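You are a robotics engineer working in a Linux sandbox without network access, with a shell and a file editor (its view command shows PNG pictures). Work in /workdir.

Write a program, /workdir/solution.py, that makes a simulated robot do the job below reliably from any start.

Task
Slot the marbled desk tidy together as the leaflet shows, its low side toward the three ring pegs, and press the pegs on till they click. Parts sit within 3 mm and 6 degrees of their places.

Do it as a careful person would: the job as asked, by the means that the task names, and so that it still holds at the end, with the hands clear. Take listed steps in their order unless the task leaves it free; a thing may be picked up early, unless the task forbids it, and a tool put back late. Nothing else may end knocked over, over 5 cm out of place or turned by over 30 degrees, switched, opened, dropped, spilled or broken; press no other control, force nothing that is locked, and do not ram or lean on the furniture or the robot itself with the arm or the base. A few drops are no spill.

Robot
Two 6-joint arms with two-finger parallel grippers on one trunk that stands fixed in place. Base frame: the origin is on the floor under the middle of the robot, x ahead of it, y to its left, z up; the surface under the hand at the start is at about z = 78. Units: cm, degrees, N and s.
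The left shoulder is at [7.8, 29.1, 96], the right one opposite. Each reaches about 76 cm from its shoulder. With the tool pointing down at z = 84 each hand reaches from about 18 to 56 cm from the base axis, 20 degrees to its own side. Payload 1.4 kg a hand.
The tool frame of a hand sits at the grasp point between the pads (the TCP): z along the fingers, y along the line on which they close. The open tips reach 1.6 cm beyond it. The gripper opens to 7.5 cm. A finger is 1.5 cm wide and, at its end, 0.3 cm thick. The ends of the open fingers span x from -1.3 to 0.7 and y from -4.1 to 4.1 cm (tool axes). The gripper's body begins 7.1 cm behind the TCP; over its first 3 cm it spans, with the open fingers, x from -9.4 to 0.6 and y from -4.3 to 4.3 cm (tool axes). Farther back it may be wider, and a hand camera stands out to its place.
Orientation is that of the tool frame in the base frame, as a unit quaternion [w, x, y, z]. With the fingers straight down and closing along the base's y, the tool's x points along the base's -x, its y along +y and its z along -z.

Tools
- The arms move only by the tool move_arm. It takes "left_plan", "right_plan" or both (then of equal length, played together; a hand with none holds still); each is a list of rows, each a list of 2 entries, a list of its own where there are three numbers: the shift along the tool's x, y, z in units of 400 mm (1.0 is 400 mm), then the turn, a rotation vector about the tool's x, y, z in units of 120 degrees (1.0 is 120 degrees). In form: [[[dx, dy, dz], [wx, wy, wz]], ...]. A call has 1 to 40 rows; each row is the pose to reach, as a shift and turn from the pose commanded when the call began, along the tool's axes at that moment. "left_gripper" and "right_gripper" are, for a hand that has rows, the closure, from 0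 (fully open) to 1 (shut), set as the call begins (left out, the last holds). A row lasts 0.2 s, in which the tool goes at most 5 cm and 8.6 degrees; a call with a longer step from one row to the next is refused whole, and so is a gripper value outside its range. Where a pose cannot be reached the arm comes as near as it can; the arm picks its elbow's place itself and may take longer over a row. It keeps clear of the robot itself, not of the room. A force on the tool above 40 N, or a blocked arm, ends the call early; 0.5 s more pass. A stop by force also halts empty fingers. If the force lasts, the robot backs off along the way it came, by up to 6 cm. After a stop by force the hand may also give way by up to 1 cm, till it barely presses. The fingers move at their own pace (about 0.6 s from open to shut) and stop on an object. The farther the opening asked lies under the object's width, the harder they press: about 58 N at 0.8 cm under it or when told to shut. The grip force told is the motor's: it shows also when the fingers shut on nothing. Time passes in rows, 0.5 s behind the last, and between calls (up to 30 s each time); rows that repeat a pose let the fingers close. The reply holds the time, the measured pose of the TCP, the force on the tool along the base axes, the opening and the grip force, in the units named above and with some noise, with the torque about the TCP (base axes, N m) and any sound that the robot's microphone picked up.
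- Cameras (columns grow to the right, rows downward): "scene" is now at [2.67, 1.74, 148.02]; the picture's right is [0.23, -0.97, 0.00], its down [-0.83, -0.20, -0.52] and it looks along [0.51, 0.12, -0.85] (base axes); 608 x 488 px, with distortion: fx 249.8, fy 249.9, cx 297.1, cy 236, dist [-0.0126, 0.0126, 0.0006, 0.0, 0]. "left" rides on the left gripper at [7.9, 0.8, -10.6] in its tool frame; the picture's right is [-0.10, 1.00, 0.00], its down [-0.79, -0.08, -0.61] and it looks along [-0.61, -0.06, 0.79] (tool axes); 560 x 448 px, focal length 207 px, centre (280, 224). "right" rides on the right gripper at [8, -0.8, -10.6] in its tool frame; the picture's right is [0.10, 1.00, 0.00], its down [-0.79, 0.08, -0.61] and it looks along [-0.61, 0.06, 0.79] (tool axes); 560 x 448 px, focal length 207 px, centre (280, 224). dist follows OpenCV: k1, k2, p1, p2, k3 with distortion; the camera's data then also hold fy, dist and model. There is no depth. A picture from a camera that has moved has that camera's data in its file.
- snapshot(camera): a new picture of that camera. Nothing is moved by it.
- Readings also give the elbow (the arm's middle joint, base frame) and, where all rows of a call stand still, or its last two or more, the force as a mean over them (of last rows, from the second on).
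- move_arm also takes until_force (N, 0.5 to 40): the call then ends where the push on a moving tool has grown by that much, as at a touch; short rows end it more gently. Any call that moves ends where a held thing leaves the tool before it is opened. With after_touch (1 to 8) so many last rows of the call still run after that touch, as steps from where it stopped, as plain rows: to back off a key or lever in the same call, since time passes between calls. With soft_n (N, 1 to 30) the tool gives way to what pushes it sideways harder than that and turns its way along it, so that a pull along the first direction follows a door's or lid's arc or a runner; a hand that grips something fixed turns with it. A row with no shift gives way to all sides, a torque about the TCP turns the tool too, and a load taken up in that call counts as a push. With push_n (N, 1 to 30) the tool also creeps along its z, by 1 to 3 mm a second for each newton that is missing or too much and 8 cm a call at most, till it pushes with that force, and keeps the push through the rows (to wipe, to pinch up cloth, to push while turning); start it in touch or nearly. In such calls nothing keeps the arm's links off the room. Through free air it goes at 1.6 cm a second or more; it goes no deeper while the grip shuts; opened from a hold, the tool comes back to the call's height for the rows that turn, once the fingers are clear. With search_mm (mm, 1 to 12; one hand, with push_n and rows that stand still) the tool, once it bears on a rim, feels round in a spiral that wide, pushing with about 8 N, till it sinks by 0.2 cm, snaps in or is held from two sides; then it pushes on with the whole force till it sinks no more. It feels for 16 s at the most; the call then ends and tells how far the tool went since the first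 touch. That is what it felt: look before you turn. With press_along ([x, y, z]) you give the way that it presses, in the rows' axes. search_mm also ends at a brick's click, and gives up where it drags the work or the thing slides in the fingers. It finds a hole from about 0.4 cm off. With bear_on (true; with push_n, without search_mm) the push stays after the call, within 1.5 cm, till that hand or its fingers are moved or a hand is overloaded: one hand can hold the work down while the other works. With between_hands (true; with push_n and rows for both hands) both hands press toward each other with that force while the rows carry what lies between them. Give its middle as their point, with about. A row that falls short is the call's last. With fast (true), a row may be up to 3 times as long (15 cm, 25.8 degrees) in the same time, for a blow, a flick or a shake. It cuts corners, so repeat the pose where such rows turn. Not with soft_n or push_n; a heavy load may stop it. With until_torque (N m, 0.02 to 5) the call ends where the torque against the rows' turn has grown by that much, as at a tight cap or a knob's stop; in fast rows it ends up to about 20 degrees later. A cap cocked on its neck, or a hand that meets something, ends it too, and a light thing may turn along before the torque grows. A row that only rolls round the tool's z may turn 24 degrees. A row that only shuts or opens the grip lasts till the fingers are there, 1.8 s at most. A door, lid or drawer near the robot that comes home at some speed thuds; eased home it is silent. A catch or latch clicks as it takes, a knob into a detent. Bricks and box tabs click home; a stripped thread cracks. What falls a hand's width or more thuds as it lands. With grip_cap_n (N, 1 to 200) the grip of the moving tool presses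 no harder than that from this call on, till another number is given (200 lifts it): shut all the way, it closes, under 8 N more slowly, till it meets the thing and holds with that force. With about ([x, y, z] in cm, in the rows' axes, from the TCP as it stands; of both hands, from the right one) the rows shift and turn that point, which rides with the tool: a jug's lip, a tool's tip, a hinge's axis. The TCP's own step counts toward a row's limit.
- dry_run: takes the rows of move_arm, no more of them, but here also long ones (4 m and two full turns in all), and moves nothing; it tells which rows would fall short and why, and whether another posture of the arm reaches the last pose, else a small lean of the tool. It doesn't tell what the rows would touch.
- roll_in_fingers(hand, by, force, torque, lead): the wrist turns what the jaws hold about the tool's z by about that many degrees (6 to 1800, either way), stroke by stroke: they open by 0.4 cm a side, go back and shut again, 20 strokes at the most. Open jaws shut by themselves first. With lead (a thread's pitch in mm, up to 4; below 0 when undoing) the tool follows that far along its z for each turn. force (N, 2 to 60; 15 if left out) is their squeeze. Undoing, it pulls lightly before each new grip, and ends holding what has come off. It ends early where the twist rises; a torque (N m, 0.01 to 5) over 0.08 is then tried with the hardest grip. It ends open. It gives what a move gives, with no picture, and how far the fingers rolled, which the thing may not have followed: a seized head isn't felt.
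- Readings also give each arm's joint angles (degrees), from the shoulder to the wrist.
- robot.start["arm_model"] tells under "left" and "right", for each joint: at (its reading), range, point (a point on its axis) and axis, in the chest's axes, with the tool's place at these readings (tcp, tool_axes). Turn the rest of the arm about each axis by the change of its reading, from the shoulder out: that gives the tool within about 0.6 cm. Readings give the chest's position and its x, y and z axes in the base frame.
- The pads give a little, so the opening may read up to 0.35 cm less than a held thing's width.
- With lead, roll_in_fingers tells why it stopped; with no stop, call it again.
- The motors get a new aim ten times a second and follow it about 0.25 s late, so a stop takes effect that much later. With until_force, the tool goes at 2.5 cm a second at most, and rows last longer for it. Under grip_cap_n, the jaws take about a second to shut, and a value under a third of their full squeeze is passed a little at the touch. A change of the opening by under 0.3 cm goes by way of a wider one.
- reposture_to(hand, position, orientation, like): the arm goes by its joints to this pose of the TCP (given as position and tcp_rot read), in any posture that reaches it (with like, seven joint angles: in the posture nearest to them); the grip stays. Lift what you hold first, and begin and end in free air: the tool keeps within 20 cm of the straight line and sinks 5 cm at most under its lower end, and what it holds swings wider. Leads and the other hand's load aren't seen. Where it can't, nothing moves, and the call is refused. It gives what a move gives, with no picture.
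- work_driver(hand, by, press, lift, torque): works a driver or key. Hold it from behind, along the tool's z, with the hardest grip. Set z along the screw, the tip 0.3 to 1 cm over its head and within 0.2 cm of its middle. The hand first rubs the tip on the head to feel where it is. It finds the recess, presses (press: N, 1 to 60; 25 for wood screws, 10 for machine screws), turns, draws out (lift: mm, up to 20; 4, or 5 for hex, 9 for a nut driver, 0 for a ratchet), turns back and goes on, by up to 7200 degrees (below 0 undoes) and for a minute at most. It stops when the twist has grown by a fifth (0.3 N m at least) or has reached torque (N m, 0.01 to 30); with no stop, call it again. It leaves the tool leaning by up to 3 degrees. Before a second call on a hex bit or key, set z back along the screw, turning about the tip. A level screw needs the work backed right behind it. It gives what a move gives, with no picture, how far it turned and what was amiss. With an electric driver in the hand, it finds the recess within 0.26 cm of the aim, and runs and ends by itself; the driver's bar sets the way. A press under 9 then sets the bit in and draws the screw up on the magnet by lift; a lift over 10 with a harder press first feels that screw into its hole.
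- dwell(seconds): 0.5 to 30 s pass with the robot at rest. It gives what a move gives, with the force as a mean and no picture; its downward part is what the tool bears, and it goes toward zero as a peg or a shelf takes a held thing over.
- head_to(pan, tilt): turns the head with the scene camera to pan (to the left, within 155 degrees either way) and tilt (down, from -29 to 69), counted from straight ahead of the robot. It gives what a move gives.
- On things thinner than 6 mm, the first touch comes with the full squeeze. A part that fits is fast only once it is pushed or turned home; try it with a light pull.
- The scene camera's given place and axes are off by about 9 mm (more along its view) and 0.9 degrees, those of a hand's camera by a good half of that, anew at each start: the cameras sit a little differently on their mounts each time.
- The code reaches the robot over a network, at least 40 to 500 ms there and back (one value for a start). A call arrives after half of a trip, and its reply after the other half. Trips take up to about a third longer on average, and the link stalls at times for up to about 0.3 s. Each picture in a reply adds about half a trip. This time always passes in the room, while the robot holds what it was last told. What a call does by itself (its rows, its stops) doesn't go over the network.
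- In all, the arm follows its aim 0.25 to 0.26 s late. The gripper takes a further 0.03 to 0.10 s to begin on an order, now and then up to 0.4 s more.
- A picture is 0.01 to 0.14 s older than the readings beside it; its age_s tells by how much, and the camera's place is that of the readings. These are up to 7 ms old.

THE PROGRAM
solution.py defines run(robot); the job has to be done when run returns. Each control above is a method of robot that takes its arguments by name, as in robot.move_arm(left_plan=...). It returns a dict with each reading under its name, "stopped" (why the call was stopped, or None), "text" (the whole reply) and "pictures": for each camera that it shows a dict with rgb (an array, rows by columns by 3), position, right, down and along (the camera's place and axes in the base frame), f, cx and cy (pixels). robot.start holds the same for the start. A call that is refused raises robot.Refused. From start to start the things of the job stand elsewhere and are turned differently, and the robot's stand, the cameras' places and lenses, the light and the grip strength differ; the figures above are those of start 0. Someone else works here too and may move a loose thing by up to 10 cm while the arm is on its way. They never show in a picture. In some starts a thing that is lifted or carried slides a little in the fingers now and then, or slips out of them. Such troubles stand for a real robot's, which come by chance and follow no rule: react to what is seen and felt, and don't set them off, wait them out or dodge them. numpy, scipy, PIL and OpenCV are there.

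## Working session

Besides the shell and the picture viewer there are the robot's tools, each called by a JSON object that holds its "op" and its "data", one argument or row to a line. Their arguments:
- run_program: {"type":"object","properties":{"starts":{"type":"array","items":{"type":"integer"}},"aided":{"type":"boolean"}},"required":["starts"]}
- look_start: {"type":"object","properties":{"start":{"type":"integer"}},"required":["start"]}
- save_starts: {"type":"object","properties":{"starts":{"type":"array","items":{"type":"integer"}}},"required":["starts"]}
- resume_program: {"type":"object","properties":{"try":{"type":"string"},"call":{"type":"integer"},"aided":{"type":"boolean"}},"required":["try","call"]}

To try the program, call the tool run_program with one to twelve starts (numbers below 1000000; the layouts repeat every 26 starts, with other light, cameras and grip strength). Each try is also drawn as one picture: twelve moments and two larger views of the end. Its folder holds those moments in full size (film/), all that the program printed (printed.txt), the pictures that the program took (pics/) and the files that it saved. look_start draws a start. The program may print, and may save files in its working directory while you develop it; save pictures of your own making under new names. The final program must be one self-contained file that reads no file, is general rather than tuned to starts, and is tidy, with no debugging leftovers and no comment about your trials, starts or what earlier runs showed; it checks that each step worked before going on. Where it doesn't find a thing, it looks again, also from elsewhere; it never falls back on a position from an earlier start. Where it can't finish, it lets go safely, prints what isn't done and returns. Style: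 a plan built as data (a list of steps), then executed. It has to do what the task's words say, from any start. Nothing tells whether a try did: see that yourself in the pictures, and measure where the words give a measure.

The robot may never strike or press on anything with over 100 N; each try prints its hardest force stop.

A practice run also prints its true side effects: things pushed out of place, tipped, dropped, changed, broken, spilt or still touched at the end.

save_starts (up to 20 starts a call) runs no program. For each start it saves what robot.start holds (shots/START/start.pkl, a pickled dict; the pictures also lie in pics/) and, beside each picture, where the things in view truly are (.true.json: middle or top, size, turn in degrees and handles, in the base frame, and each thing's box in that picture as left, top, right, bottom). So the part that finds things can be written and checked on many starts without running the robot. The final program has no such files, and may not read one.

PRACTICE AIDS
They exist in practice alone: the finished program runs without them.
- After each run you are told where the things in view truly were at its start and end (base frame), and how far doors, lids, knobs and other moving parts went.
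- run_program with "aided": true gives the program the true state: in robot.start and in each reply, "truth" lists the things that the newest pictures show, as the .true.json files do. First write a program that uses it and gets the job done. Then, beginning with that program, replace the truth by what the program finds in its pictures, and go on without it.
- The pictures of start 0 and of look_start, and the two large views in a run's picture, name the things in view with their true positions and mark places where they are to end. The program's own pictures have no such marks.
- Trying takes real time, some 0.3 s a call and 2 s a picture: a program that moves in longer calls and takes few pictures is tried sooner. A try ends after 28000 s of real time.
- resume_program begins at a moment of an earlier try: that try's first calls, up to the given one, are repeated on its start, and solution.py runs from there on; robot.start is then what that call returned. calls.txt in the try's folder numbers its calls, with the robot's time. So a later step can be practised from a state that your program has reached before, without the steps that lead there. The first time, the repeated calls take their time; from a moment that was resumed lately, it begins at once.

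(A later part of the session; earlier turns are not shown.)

{"op": "run_program", "data": {
  "starts": [165,166,167,168,169,170,171,172,173,174,175,176]
}}

```text
start 165: the program ran to its end; ended at 922 s after 548 calls; force stops 0; side effects: none; picture: runs/038_start165/film.png
truly, at the start (base frame, cm): tidy base middle [46.0, 29.2, 79.1], turned 103.0 degrees; long panel middle [46.2, -9.0, 81.7], turned -4.0 degrees; long panel middle [45.6, -17.8, 82.5], turned -4.0 degrees; long panel middle [46.8, -0.2, 83.2], turned -4.0 degrees; cross panel middle [47.1, 4.2, 83.1], turned -4.0 degrees; cross panel middle [46.5, -4.6, 83.1], turned -4.0 degrees; cross panel middle [45.9, -13.4, 83.1], turned 176.0 degrees; cross panel middle [45.3, -22.2, 83.1], turned -4.0 degrees; ring peg middle [59.9, -18.9, 79.1], turned 78.0 degrees; ring peg middle [59.4, -14.5, 79.1], turned 91.0 degrees; ring peg middle [37.2, -14.8, 80.0], turned 173.0 degrees; panel board middle [46.0, -11.6, 79.4], turned -94.0 degrees; dial middle [62.5, -61.0, 82.8], turned to 0.0 degrees (shut 0.0, open 355.0); kitchen timer middle [62.5, -61.0, 79.7], turned -90.0 degrees
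truly, at the end (base frame, cm): tidy base middle [47.1, 21.4, 79.1], turned -129.0 degrees; long panel middle [44.7, 23.3, 81.7], turned 51.0 degrees; long panel middle [48.0, 20.7, 82.5], turned 51.0 degrees; long panel middle [51.3, 18.1, 83.2], turned 51.0 degrees; cross panel middle [49.4, 22.4, 83.8], turned -39.0 degrees; cross panel middle [43.9, 15.6, 83.8], turned -39.0 degrees; cross panel middle [46.7, 19.0, 83.8], turned -39.0 degrees; cross panel middle [52.2, 25.8, 83.8], turned -39.0 degrees; ring peg middle [45.1, 28.7, 80.7], turned 84.0 degrees; ring peg middle [42.3, 25.3, 80.8], turned 93.0 degrees; ring peg middle [39.5, 21.8, 80.7], turned -170.0 degrees; panel board middle [46.0, -11.6, 79.4], turned -94.0 degrees; dial middle [62.5, -61.0, 82.8], turned to 0.0 degrees (shut 0.0, open 355.0); kitchen timer middle [62.5, -61.0, 79.7], turned -90.0 degrees
truly, parts that move: dial turns from 0 (shut) to 355 (open) degrees: 0 at the start, 0 to 0 on the way, 0 at the end
  the left arm fell short
done 548

start 166: the program ran to its end; ended at 859 s after 473 calls; force stops 0; side effects: none; picture: runs/038_start166/film.png
truly, at the start (base frame, cm): tidy base middle [43.1, 32.4, 79.1], turned 5.0 degrees; long panel middle [43.5, 4.1, 81.7], turned 0.0 degrees; long panel middle [43.5, -4.7, 82.5], turned 0.0 degrees; long panel middle [43.5, 12.9, 83.2], turned 0.0 degrees; cross panel middle [43.5, 17.3, 83.1], turned 0.0 degrees; cross panel middle [43.5, 8.5, 83.1], turned 0.0 degrees; cross panel middle [43.5, -0.3, 83.1], turned 180.0 degrees; cross panel middle [43.5, -9.1, 83.1], turned 0.0 degrees; ring peg middle [31.7, -4.5, 79.1], turned 110.0 degrees; ring peg middle [54.4, -13.8, 79.1], turned -168.0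 degrees; ring peg middle [32.2, 10.3, 79.1], turned -97.0 degrees; panel board middle [43.5, 1.5, 79.4], turned -90.0 degrees; dial middle [57.5, -51.0, 82.8], turned to 0.0 degrees (shut 0.0, open 355.0); kitchen timer middle [57.5, -51.0, 79.7], turned -90.0 degrees; heart charm middle [65.1, 16.1, 78.5], turned -90.0 degrees; rose charm middle [66.5, 21.5, 78.5], turned -90.0 degrees
truly, at the end (base frame, cm): tidy base middle [42.3, 34.6, 79.1], turned -111.0 degrees; long panel middle [39.5, 35.7, 81.7], turned 69.0 degrees; long panel middle [43.4, 34.2, 82.5], turned 69.0 degrees; long panel middle [47.4, 32.7, 83.2], turned 69.0 degrees; cross panel middle [44.2, 36.3, 83.8], turned -21.0 degrees; cross panel middle [41.1, 28.0, 83.8], turned -21.0 degrees; cross panel middle [42.7, 32.2, 83.8], turned -21.0 degrees; cross panel middle [45.8, 40.4, 83.8], turned -21.0 degrees; ring peg middle [35.0, 32.7, 80.7], turned 138.0 degrees; ring peg middle [36.6, 36.8, 80.7], turned -71.0 degrees; ring peg middle [38.2, 40.9, 80.7], turned -83.0 degrees; dial middle [57.5, -51.0, 82.8], turned to 0.0 degrees (shut 0.0, open 355.0); kitchen timer middle [57.5, -51.0, 79.7], turned -90.0 degrees; panel board middle [43.5, 1.5, 79.4], turned -90.0 degrees; kitchen scale tare button middle [63.9, -52.0, 79.9], slid to -0.0 (shut 0.0, open 0.2); bottle top middle [60.2, 49.9, 79.1], turned -67.0 degrees
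truly, parts that move: dial turns from 0 (shut) to 355 (open) degrees: 0 at the start, 0 to 0 on the way, 0 at the end; kitchen scale tare button slides from 0 (shut) to 2 (open) mm: -0 at the start, -0 to -0 on the way, -0 at the end
done 473

start 167: the program ran to its end; ended at 864 s after 563 calls; force stops 0; side effects: none; picture: runs/038_start167/film.png
truly, at the start (base frame, cm): tidy base middle [39.4, 38.4, 79.1], turned 98.0 degrees; long panel middle [44.7, 5.2, 81.7], turned 1.0 degrees; long panel middle [44.9, -3.6, 82.5], turned 1.0 degrees; long panel middle [44.4, 14.0, 83.2], turned 1.0 degrees; cross panel middle [44.3, 18.4, 83.1], turned 1.0 degrees; cross panel middle [44.6, 9.6, 83.1], turned 1.0 degrees; cross panel middle [44.8, 0.8, 83.1], turned -179.0 degrees; cross panel middle [45.0, -8.0, 83.1], turned 1.0 degrees; ring peg middle [37.4, -14.6, 80.0], turned 2.0 degrees; ring peg middle [32.6, 16.3, 79.1], turned 90.0 degrees; ring peg middle [50.8, -13.4, 80.0], turned 19.0 degrees; panel board middle [44.7, 2.6, 79.4], turned -89.0 degrees; dial middle [57.5, -51.0, 82.8], turned to 0.0 degrees (shut 0.0, open 355.0); kitchen timer middle [57.5, -51.0, 79.7], turned -90.0 degrees; heart charm middle [65.1, 16.1, 78.5], turned -90.0 degrees; rose charm middle [66.5, 21.5, 78.5], turned -90.0 degrees
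truly, at the end (base frame, cm): tidy base middle [43.4, 36.0, 79.1], turned -111.0 degrees; long panel middle [40.6, 37.1, 81.7], turned 69.0 degrees; long panel middle [44.5, 35.6, 82.5], turned 69.0 degrees; long panel middle [48.5, 34.1, 83.2], turned 69.0 degrees; cross panel middle [45.4, 37.7, 83.8], turned -21.0 degrees; cross panel middle [42.2, 29.4, 83.8], turned -21.0 degrees; cross panel middle [43.8, 33.5, 83.8], turned -21.0 degrees; cross panel middle [46.9, 41.8, 83.8], turned -21.0 degrees; ring peg middle [39.3, 42.3, 80.7], turned 36.0 degrees; ring peg middle [37.7, 38.2, 80.7], turned 96.0 degrees; ring peg middle [36.1, 34.1, 80.8], turned 42.0 degrees; dial middle [57.5, -51.0, 82.8], turned to 0.0 degrees (shut 0.0, open 355.0); kitchen timer middle [57.5, -51.0, 79.7], turned -90.0 degrees; panel board middle [44.7, 2.8, 79.4], turned -89.0 degrees; bottle top middle [60.2, 49.9, 79.1], turned -67.0 degrees; kitchen scale tare button middle [63.9, -52.0, 79.9], slid to -0.0 (shut 0.0, open 0.2)
truly, parts that move: dial turns from 0 (shut) to 355 (open) degrees: 0 at the start, 0 to 0 on the way, 0 at the end; kitchen scale tare button slides from 0 (shut) to 2 (open) mm: -0 at the start, -0 to -0 on the way, -0 at the end
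  the teal panel does not sit in its slots
  a long panel has tipped over
done 563

start 168: the program ran to its end; ended at 404 s after 236 calls; force stops 0; side effects: none; picture: runs/038_start168/film.png
truly, at the start (base frame, cm): tidy base middle [47.5, 26.2, 79.1], turned 148.0 degrees; long panel middle [48.1, -6.8, 81.7], turned -2.0 degrees; long panel middle [47.8, -15.6, 82.5], turned -2.0 degrees; long panel middle [48.3, 1.9, 83.2], turned -2.0 degrees; cross panel middle [48.4, 6.3, 83.1], turned -2.0 degrees; cross panel middle [48.2, -2.5, 83.1], turned -2.0 degrees; cross panel middle [47.9, -11.2, 83.1], turned 178.0 degrees; cross panel middle [47.7, -20.0, 83.1], turned -2.0 degrees; ring peg middle [60.0, -22.0, 79.1], turned 127.0 degrees; ring peg middle [59.6, -14.0, 79.1], turned -104.0 degrees; ring peg middle [52.9, -25.7, 80.0], turned 72.0 degrees; panel board middle [48.0, -9.4, 79.4], turned -92.0 degrees; dial middle [62.5, -61.0, 82.8], turned to 0.0 degrees (shut 0.0, open 355.0); kitchen timer middle [62.5, -61.0, 79.7], turned -90.0 degrees
truly, at the end (base frame, cm): tidy base middle [47.9, 24.2, 79.1], turned 131.0 degrees; long panel middle [48.1, -6.8, 81.7], turned -2.0 degrees; long panel middle [47.9, -15.6, 82.5], turned -1.0 degrees; long panel middle [43.8, 20.6, 83.2], turned -49.0 degrees; cross panel middle [48.4, 6.3, 83.1], turned -2.0 degrees; cross panel middle [48.2, -2.5, 83.1], turned -2.0 degrees; cross panel middle [47.9, -11.2, 83.1], turned 178.0 degrees; cross panel middle [47.7, -20.0, 83.1], turned -2.0 degrees; ring peg middle [60.0, -22.0, 79.1], turned 127.0 degrees; ring peg middle [59.6, -14.0, 79.1], turned -104.0 degrees; ring peg middle [52.9, -25.7, 80.0], turned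 72.0 degrees; panel board middle [48.0, -9.4, 79.4], turned -92.0 degrees; dial middle [62.5, -61.0, 82.8], turned to 0.0 degrees (shut 0.0, open 355.0)
truly, parts that move: dial turns from 0 (shut) to 355 (open) degrees: 0 at the start, 0 to 0 on the way, 0 at the end
  the yellow panel is out of reach
  the yellow panel is out of reach
  the yellow panel is out of reach
  the yellow panel is out of reach
  the yellow panel is out of reach
  the yellow panel is out of reach
NOT DONE stand the yellow panel in the middle groove

start 169: the program ran to its end; ended at 807 s after 574 calls; force stops 0; side effects: none; picture: runs/038_start169/film.png
truly, at the start (base frame, cm): tidy base middle [42.2, 31.3, 79.1], turned 73.0 degrees; long panel middle [40.7, -8.7, 81.7], turned 2.0 degrees; long panel middle [41.0, -17.5, 82.5], turned 2.0 degrees; long panel middle [40.4, 0.1, 83.2], turned 2.0 degrees; cross panel middle [40.2, 4.4, 83.1], turned 2.0 degrees; cross panel middle [40.5, -4.3, 83.1], turned 2.0 degrees; cross panel middle [40.9, -13.1, 83.1], turned -178.0 degrees; cross panel middle [41.2, -21.9, 83.1], turned 2.0 degrees; ring peg middle [36.3, -24.8, 80.0], turned -10.0 degrees; ring peg middle [50.6, -20.9, 80.0], turned 59.0 degrees; ring peg middle [45.3, 11.5, 79.1], turned -174.0 degrees; panel board middle [40.8, -11.3, 79.4], turned -88.0 degrees; dial middle [57.5, -61.0, 82.8], turned to 0.0 degrees (shut 0.0, open 355.0); kitchen timer middle [57.5, -61.0, 79.7], turned -90.0 degrees; heart charm middle [65.1, 6.1, 78.5], turned -90.0 degrees; rose charm middle [66.5, 11.5, 78.5], turned -90.0 degrees
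truly, at the end (base frame, cm): tidy base middle [41.1, 21.7, 79.1], turned -132.0 degrees; long panel middle [38.9, 23.8, 81.7], turned 48.0 degrees; long panel middle [42.0, 20.9, 82.5], turned 48.0 degrees; long panel middle [45.1, 18.1, 83.2], turned 48.0 degrees; cross panel middle [43.5, 22.5, 83.8], turned -43.0 degrees; cross panel middle [37.6, 16.0, 83.8], turned -43.0 degrees; cross panel middle [40.6, 19.3, 83.8], turned -43.0 degrees; cross panel middle [46.5, 25.8, 83.8], turned -42.0 degrees; ring peg middle [39.6, 29.1, 80.7], turned -66.0 degrees; ring peg middle [36.6, 25.9, 80.8], turned 53.0 degrees; ring peg middle [33.6, 22.6, 80.7], turned 103.0 degrees; panel board middle [40.9, -11.4, 79.4], turned -88.0 degrees; dial middle [57.5, -61.0, 82.8], turned to 0.0 degrees (shut 0.0, open 355.0); kitchen timer middle [57.5, -61.0, 79.7], turned -90.0 degrees; bottle top middle [60.2, 39.9, 79.1], turned -67.0 degrees; rose charm middle [66.5, 11.5, 78.5], turned -90.0 degrees
truly, parts that move: dial turns from 0 (shut) to 355 (open) degrees: 0 at the start, 0 to 0 on the way, 0 at the end
done 574

start 170: the program ran to its end; ended at 551 s after 346 calls; force stops 0; side effects: none; picture: runs/038_start170/film.png
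truly, at the start (base frame, cm): tidy base middle [42.4, 21.8, 79.1], turned 167.0 degrees; long panel middle [44.3, -9.1, 81.7], turned 2.0 degrees; long panel middle [44.6, -17.8, 82.5], turned 2.0 degrees; long panel middle [44.0, -0.3, 83.2], turned 2.0 degrees; cross panel middle [43.8, 4.1, 83.1], turned 2.0 degrees; cross panel middle [44.1, -4.7, 83.1], turned 2.0 degrees; cross panel middle [44.4, -13.4, 83.1], turned -178.0 degrees; cross panel middle [44.7, -22.2, 83.1], turned 2.0 degrees; ring peg middle [31.7, -7.0, 79.1], turned 50.0 degrees; ring peg middle [55.4, -13.7, 78.9], turned -84.0 degrees; ring peg middle [30.5, -20.0, 79.1], turned -75.0 degrees; panel board middle [44.3, -11.6, 79.4], turned -88.0 degrees; dial middle [57.5, -66.0, 82.8], turned to 0.0 degrees (shut 0.0, open 355.0); rose charm middle [66.5, 6.5, 78.5], turned -90.0 degrees; bottle top middle [60.2, 34.9, 79.1], turned -67.0 degrees; heart charm middle [65.1, 1.1, 78.5], turned -90.0 degrees
truly, at the end (base frame, cm): tidy base middle [42.2, 21.6, 79.1], turned 125.0 degrees; long panel middle [44.7, 23.3, 81.7], turned -55.0 degrees; long panel middle [41.2, 20.9, 82.5], turned -55.0 degrees; long panel middle [37.8, 18.5, 83.2], turned -55.0 degrees; cross panel middle [43.8, 4.1, 83.1], turned 2.0 degrees; cross panel middle [44.1, -4.7, 83.1], turned 2.0 degrees; cross panel middle [44.1, -0.3, 83.1], turned -178.0 degrees; cross panel middle [44.7, -22.2, 83.1], turned 2.0 degrees; ring peg middle [31.7, -7.0, 79.1], turned 50.0 degrees; ring peg middle [55.4, -13.7, 78.9], turned -84.0 degrees; ring peg middle [30.5, -20.0, 79.1], turned -75.0 degrees; panel board middle [44.3, -11.6, 79.4], turned -88.0 degrees; bottle top middle [60.2, 34.9, 79.1], turned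 -67.0 degrees; dial middle [57.5, -66.0, 82.8], turned to 0.0 degrees (shut 0.0, open 355.0); bottle top middle [60.2, 38.7, 79.1], turned -90.0 degrees; kitchen timer middle [57.5, -66.0, 79.7], turned -90.0 degrees
truly, parts that move: dial turns from 0 (shut) to 355 (open) degrees: 0 at the start, 0 to 0 on the way, 0 at the end
  the left arm fell short
  the left arm fell short
  the left arm fell short
  the left arm fell short
  the left arm fell short
  the left arm fell short
NOT DONE slot in the first inner cross panel

start 171: the program ran to its end; ended at 1027 s after 714 calls; force stops 0; side effects: none; picture: runs/038_start171/film.png
truly, at the start (base frame, cm): tidy base middle [46.4, 18.7, 79.1], turned -106.0 degrees; long panel middle [49.6, -16.1, 81.7], turned 1.0 degrees; long panel middle [49.8, -24.9, 82.5], turned 1.0 degrees; long panel middle [49.4, -7.3, 83.2], turned 1.0 degrees; cross panel middle [49.3, -2.9, 83.1], turned 1.0 degrees; cross panel middle [49.5, -11.7, 83.1], turned 1.0 degrees; cross panel middle [49.7, -20.5, 83.1], turned -179.0 degrees; cross panel middle [49.9, -29.3, 83.1], turned 1.0 degrees; ring peg middle [35.9, -16.0, 79.1], turned -139.0 degrees; ring peg middle [36.2, -32.3, 79.1], turned 151.0 degrees; panel board middle [49.7, -18.7, 79.4], turned -89.0 degrees
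truly, at the end (base frame, cm): tidy base middle [47.4, 14.5, 79.1], turned -140.0 degrees; long panel middle [45.4, 16.8, 81.7], turned 40.0 degrees; long panel middle [48.1, 13.6, 82.5], turned 40.0 degrees; long panel middle [50.8, 10.4, 83.2], turned 40.0 degrees; cross panel middle [49.8, 15.0, 83.8], turned -50.0 degrees; cross panel middle [43.1, 9.3, 83.8], turned -50.0 degrees; cross panel middle [46.5, 12.2, 83.8], turned -50.0 degrees; cross panel middle [53.2, 17.9, 83.8], turned -50.0 degrees; ring peg middle [46.8, 22.0, 80.7], turned 153.0 degrees; ring peg middle [43.4, 19.2, 80.7], turned -132.0 degrees; ring peg middle [40.1, 16.3, 80.7], turned -178.0 degrees; panel board middle [50.4, -19.6, 79.4], turned -89.0 degrees
  the orange peg does not click
  the left arm cannot reach far enough
  the left arm cannot reach far enough
done 714

start 172: the program ran to its end; ended at 818 s after 485 calls; force stops 0; side effects: none; picture: runs/038_start172/film.png
truly, at the start (base frame, cm): tidy base middle [45.7, 33.4, 79.1], turned 13.0 degrees; long panel middle [48.5, -0.9, 81.7], turned 0.0 degrees; long panel middle [48.5, -9.7, 82.5], turned 0.0 degrees; long panel middle [48.5, 7.9, 83.2], turned 0.0 degrees; cross panel middle [48.5, 12.3, 83.1], turned 0.0 degrees; cross panel middle [48.5, 3.5, 83.1], turned 0.0 degrees; cross panel middle [48.5, -5.3, 83.1], turned 180.0 degrees; cross panel middle [48.5, -14.1, 83.1], turned 0.0 degrees; ring peg middle [40.5, -16.6, 80.0], turned 149.0 degrees; ring peg middle [59.8, -14.9, 79.1], turned 58.0 degrees; ring peg middle [36.9, 9.2, 79.1], turned -44.0 degrees; panel board middle [48.5, -3.5, 79.4], turned -90.0 degrees; dial middle [62.5, -56.0, 82.8], turned to 0.0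 degrees (shut 0.0, open 355.0); kitchen timer middle [62.5, -56.0, 79.7], turned -90.0 degrees
truly, at the end (base frame, cm): tidy base middle [47.2, 30.0, 79.1], turned -118.0 degrees; long panel middle [44.5, 31.4, 81.7], turned 62.0 degrees; long panel middle [48.2, 29.4, 82.5], turned 62.0 degrees; long panel middle [51.9, 27.4, 83.2], turned 62.0 degrees; cross panel middle [49.3, 31.3, 83.8], turned -28.0 degrees; cross panel middle [45.1, 23.5, 83.8], turned -28.0 degrees; cross panel middle [47.2, 27.4, 83.8], turned -28.0 degrees; cross panel middle [51.4, 35.2, 83.8], turned -28.0 degrees; ring peg middle [39.7, 29.0, 80.7], turned 175.0 degrees; ring peg middle [41.8, 32.9, 80.7], turned 69.0 degrees; ring peg middle [43.9, 36.7, 80.7], turned -39.0 degrees; dial middle [62.5, -56.0, 82.8], turned to 0.0 degrees (shut 0.0, open 355.0); panel board middle [48.5, -3.5, 79.4], turned -90.0 degrees; kitchen timer middle [62.5, -56.0, 79.7], turned -90.0 degrees; bottle top middle [65.2, 44.9, 79.1], turned -67.0 degrees
truly, parts that move: dial turns from 0 (shut) to 355 (open) degrees: 0 at the start, 0 to 0 on the way, 0 at the end
done 485

start 173: the program ran to its end; ended at 300 s after 222 calls; force stops 0; side effects: none; picture: runs/038_start173/film.png
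truly, at the start (base frame, cm): tidy base middle [51.3, 10.6, 79.1], turned 160.0 degrees; long panel middle [50.0, -19.4, 81.7], turned 1.0 degrees; long panel middle [50.2, -28.2, 82.5], turned 1.0 degrees; long panel middle [49.8, -10.6, 83.2], turned 1.0 degrees; cross panel middle [49.7, -6.2, 83.1], turned 1.0 degrees; cross panel middle [49.9, -15.0, 83.1], turned 1.0 degrees; cross panel middle [50.1, -23.8, 83.1], turned -179.0 degrees; cross panel middle [50.3, -32.6, 83.1], turned 1.0 degrees; ring peg middle [36.9, -22.4, 79.1], turned 82.0 degrees; ring peg middle [59.1, -22.7, 80.0], turned 12.0 degrees; ring peg middle [37.6, -30.5, 79.1], turned 0.0 degrees; panel board middle [50.1, -22.0, 79.4], turned -89.0 degrees; baking paper middle [73.0, -29.1, 78.2], its own corners [[60.7, -12.6, 78.5], [60.7, -45.6, 78.0], [85.2, -45.7, 78.2], [85.2, -12.7, 78.6]], 100% lying open
truly, at the end (base frame, cm): tidy base middle [50.1, 7.5, 79.1], turned 161.0 degrees; long panel middle [50.0, -19.4, 81.7], turned 1.0 degrees; long panel middle [50.2, -28.2, 82.5], turned 1.0 degrees; long panel middle [49.8, -10.6, 83.2], turned 1.0 degrees; cross panel middle [49.7, -6.2, 83.1], turned 1.0 degrees; cross panel middle [49.9, -15.0, 83.1], turned 1.0 degrees; cross panel middle [50.1, -23.8, 83.1], turned -179.0 degrees; cross panel middle [50.3, -32.6, 83.1], turned 1.0 degrees; ring peg middle [36.9, -22.4, 79.1], turned 82.0 degrees; ring peg middle [59.1, -22.7, 80.0], turned 12.0 degrees; ring peg middle [37.6, -30.5, 79.1], turned 0.0 degrees; panel board middle [50.1, -22.0, 79.4], turned -89.0 degrees
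  the fingertips do not go into the grooves
  the fingertips do not go into the grooves
  the fingertips do not go into the grooves
  the fingertips do not go into the grooves
  the fingertips do not go into the grooves
  the fingertips do not go into the grooves
NOT DONE stand the blue panel in the back groove

start 174: the program ran to its end; ended at 705 s after 452 calls; force stops 0; side effects: none; picture: runs/038_start174/film.png
truly, at the start (base frame, cm): tidy base middle [43.2, 31.1, 79.1], turned -70.0 degrees; long panel middle [40.5, 2.2, 81.7], turned 1.0 degrees; long panel middle [40.6, -6.6, 82.5], turned 1.0 degrees; long panel middle [40.4, 11.0, 83.2], turned 1.0 degrees; cross panel middle [40.3, 15.4, 83.1], turned 1.0 degrees; cross panel middle [40.5, 6.6, 83.1], turned 1.0 degrees; cross panel middle [40.6, -2.2, 83.1], turned -179.0 degrees; cross panel middle [40.7, -11.0, 83.1], turned 1.0 degrees; ring peg middle [48.7, -9.7, 80.0], turned 88.0 degrees; ring peg middle [53.4, -14.5, 79.1], turned -60.0 degrees; ring peg middle [48.3, -16.1, 80.0], turned -5.0 degrees; panel board middle [40.6, -0.4, 79.4], turned -89.0 degrees; dial middle [57.5, -56.0, 82.8], turned to 0.0 degrees (shut 0.0, open 355.0); kitchen timer middle [57.5, -56.0, 79.7], turned -90.0 degrees; rose charm middle [66.5, 16.5, 78.5], turned -90.0 degrees; heart charm middle [65.1, 11.1, 78.5], turned -90.0 degrees
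truly, at the end (base frame, cm): tidy base middle [40.0, 32.7, 79.1], turned -114.0 degrees; long panel middle [37.2, 33.9, 81.7], turned 66.0 degrees; long panel middle [41.1, 32.2, 82.5], turned 66.0 degrees; long panel middle [44.9, 30.5, 83.2], turned 66.0 degrees; cross panel middle [42.0, 34.2, 83.8], turned -24.0 degrees; cross panel middle [38.4, 26.2, 83.8], turned -24.0 degrees; cross panel middle [40.2, 30.2, 83.8], turned -24.0 degrees; cross panel middle [43.8, 38.2, 83.8], turned -24.0 degrees; ring peg middle [36.2, 39.2, 80.7], turned 105.0 degrees; ring peg middle [34.4, 35.2, 80.7], turned -41.0 degrees; ring peg middle [32.6, 31.2, 80.7], turned 16.0 degrees; dial middle [57.5, -56.0, 82.8], turned to 0.0 degrees (shut 0.0, open 355.0); panel board middle [40.6, -0.4, 79.4], turned -89.0 degrees; kitchen timer middle [57.5, -56.0, 79.7], turned -90.0 degrees; bottle top middle [60.2, 44.9, 79.1], turned -67.0 degrees; bottle top middle [60.2, 48.7, 79.1], turned -90.0 degrees
truly, parts that move: dial turns from 0 (shut) to 355 (open) degrees: 0 at the start, 0 to 0 on the way, 0 at the end; kitchen scale tare button slides from 0 (shut) to 2 (open) mm: -0 at the start, -0 to -0 on the way, -0 at the end
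done 452

start 175: the program ran to its end; ended at 747 s after 522 calls; force stops 0; side effects: none; picture: runs/038_start175/film.png
truly, at the start (base frame, cm): tidy base middle [41.1, 39.8, 79.1], turned 57.0 degrees; long panel middle [42.7, 4.0, 81.7], turned -3.0 degrees; long panel middle [42.3, -4.8, 82.5], turned -3.0 degrees; long panel middle [43.2, 12.8, 83.2], turned -3.0 degrees; cross panel middle [43.4, 17.2, 83.1], turned -3.0 degrees; cross panel middle [43.0, 8.4, 83.1], turned -3.0 degrees; cross panel middle [42.5, -0.4, 83.1], turned 177.0 degrees; cross panel middle [42.1, -9.2, 83.1], turned -3.0 degrees; ring peg middle [31.1, 2.2, 78.8], turned 89.0 degrees; ring peg middle [54.1, 4.2, 79.1], turned -83.0 degrees; ring peg middle [38.5, -15.2, 80.0], turned 13.0 degrees; panel board middle [42.6, 1.4, 79.4], turned -93.0 degrees; dial middle [57.5, -51.0, 82.8], turned to 0.0 degrees (shut 0.0, open 355.0); kitchen timer middle [57.5, -51.0, 79.7], turned -90.0 degrees; heart charm middle [65.1, 16.1, 78.5], turned -90.0 degrees; rose charm middle [66.5, 21.5, 78.5], turned -90.0 degrees
truly, at the end (base frame, cm): tidy base middle [43.6, 34.4, 79.1], turned -112.0 degrees; long panel middle [40.8, 35.4, 81.7], turned 68.0 degrees; long panel middle [44.7, 33.8, 82.5], turned 68.0 degrees; long panel middle [48.6, 32.3, 83.2], turned 68.0 degrees; cross panel middle [45.5, 35.9, 83.8], turned -22.0 degrees; cross panel middle [42.3, 27.7, 83.8], turned -22.0 degrees; cross panel middle [43.9, 31.8, 83.8], turned -22.0 degrees; cross panel middle [47.2, 40.0, 83.8], turned -22.0 degrees; ring peg middle [39.5, 40.7, 80.7], turned 60.0 degrees; ring peg middle [37.9, 36.6, 80.8], turned -79.0 degrees; ring peg middle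 [36.2, 32.6, 80.8], turned 45.0 degrees; dial middle [57.5, -51.0, 82.8], turned to 0.0 degrees (shut 0.0, open 355.0); kitchen timer middle [57.5, -51.0, 79.7], turned -90.0 degrees; panel board middle [42.6, 1.4, 79.4], turned -93.0 degrees; kitchen scale tare button middle [63.9, -52.0, 79.9], slid to -0.0 (shut 0.0, open 0.2); bottle top middle [60.2, 49.9, 79.1], turned -67.0 degrees
truly, parts that move: dial turns from 0 (shut) to 355 (open) degrees: 0 at the start, 0 to 0 on the way, 0 at the end; kitchen scale tare button slides from 0 (shut) to 2 (open) mm: -0 at the start, -0 to -0 on the way, -0 at the end
done 522

start 176: the program ran to its end; ended at 879 s after 560 calls; force stops 0; side effects: none; picture: runs/038_start176/film.png
truly, at the start (base frame, cm): tidy base middle [44.3, 27.7, 79.1], turned -93.0 degrees; long panel middle [45.9, -6.7, 81.7], turned -1.0 degrees; long panel middle [45.7, -15.5, 82.5], turned -1.0 degrees; long panel middle [46.1, 2.1, 83.2], turned -1.0 degrees; cross panel middle [46.2, 6.5, 83.1], turned -1.0 degrees; cross panel middle [46.0, -2.3, 83.1], turned -1.0 degrees; cross panel middle [45.8, -11.1, 83.1], turned 179.0 degrees; cross panel middle [45.6, -19.9, 83.1], turned -1.0 degrees; ring peg middle [59.0, -14.1, 79.1], turned -77.0 degrees; ring peg middle [46.5, -24.7, 80.0], turned -133.0 degrees; ring peg middle [37.4, -20.1, 80.0], turned -141.0 degrees; panel board middle [45.8, -9.3, 79.4], turned -91.0 degrees; dial middle [62.5, -61.0, 82.8], turned to 0.0 degrees (shut 0.0, open 355.0); kitchen timer middle [62.5, -61.0, 79.7], turned -90.0 degrees
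truly, at the end (base frame, cm): tidy base middle [45.5, 23.8, 79.1], turned -127.0 degrees; long panel middle [43.2, 25.6, 81.7], turned 53.0 degrees; long panel middle [46.5, 23.0, 82.5], turned 53.0 degrees; long panel middle [49.8, 20.5, 83.2], turned 53.0 degrees; cross panel middle [47.8, 24.8, 83.8], turned -37.0 degrees; cross panel middle [42.5, 17.8, 83.8], turned -37.0 degrees; cross panel middle [45.2, 21.3, 83.8], turned -37.0 degrees; cross panel middle [50.5, 28.3, 83.8], turned -37.0 degrees; ring peg middle [43.3, 31.0, 80.7], turned -52.0 degrees; ring peg middle [40.7, 27.5, 80.7], turned -97.0 degrees; ring peg middle [38.0, 24.0, 80.7], turned -122.0 degrees; panel board middle [46.1, -9.5, 79.4], turned -92.0 degrees; dial middle [62.5, -61.0, 82.8], turned to 0.0 degrees (shut 0.0, open 355.0)
truly, parts that move: dial turns from 0 (shut) to 355 (open) degrees: 0 at the start, 0 to 0 on the way, 0 at the end
done 560
```

```bash
cd /workdir; wc -l dev/p[1-9]_*.py; ls runs | tail -15
```

```text
   106 dev/p1_geom.py
   178 dev/p2_shapes.py
   325 dev/p3_vision.py
   177 dev/p4_arm.py
   234 dev/p5_world.py
   174 dev/p6_hands.py
   457 dev/p7_panels.py
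   357 dev/p8_pegs.py
    53 dev/p9_plan.py
  2061 total
035_start158
036_start158
037_start158
038_start165
038_start166
038_start167
038_start168
038_start169
038_start170
038_start171
038_start172
038_start173
038_start174
038_start175
038_start176
```

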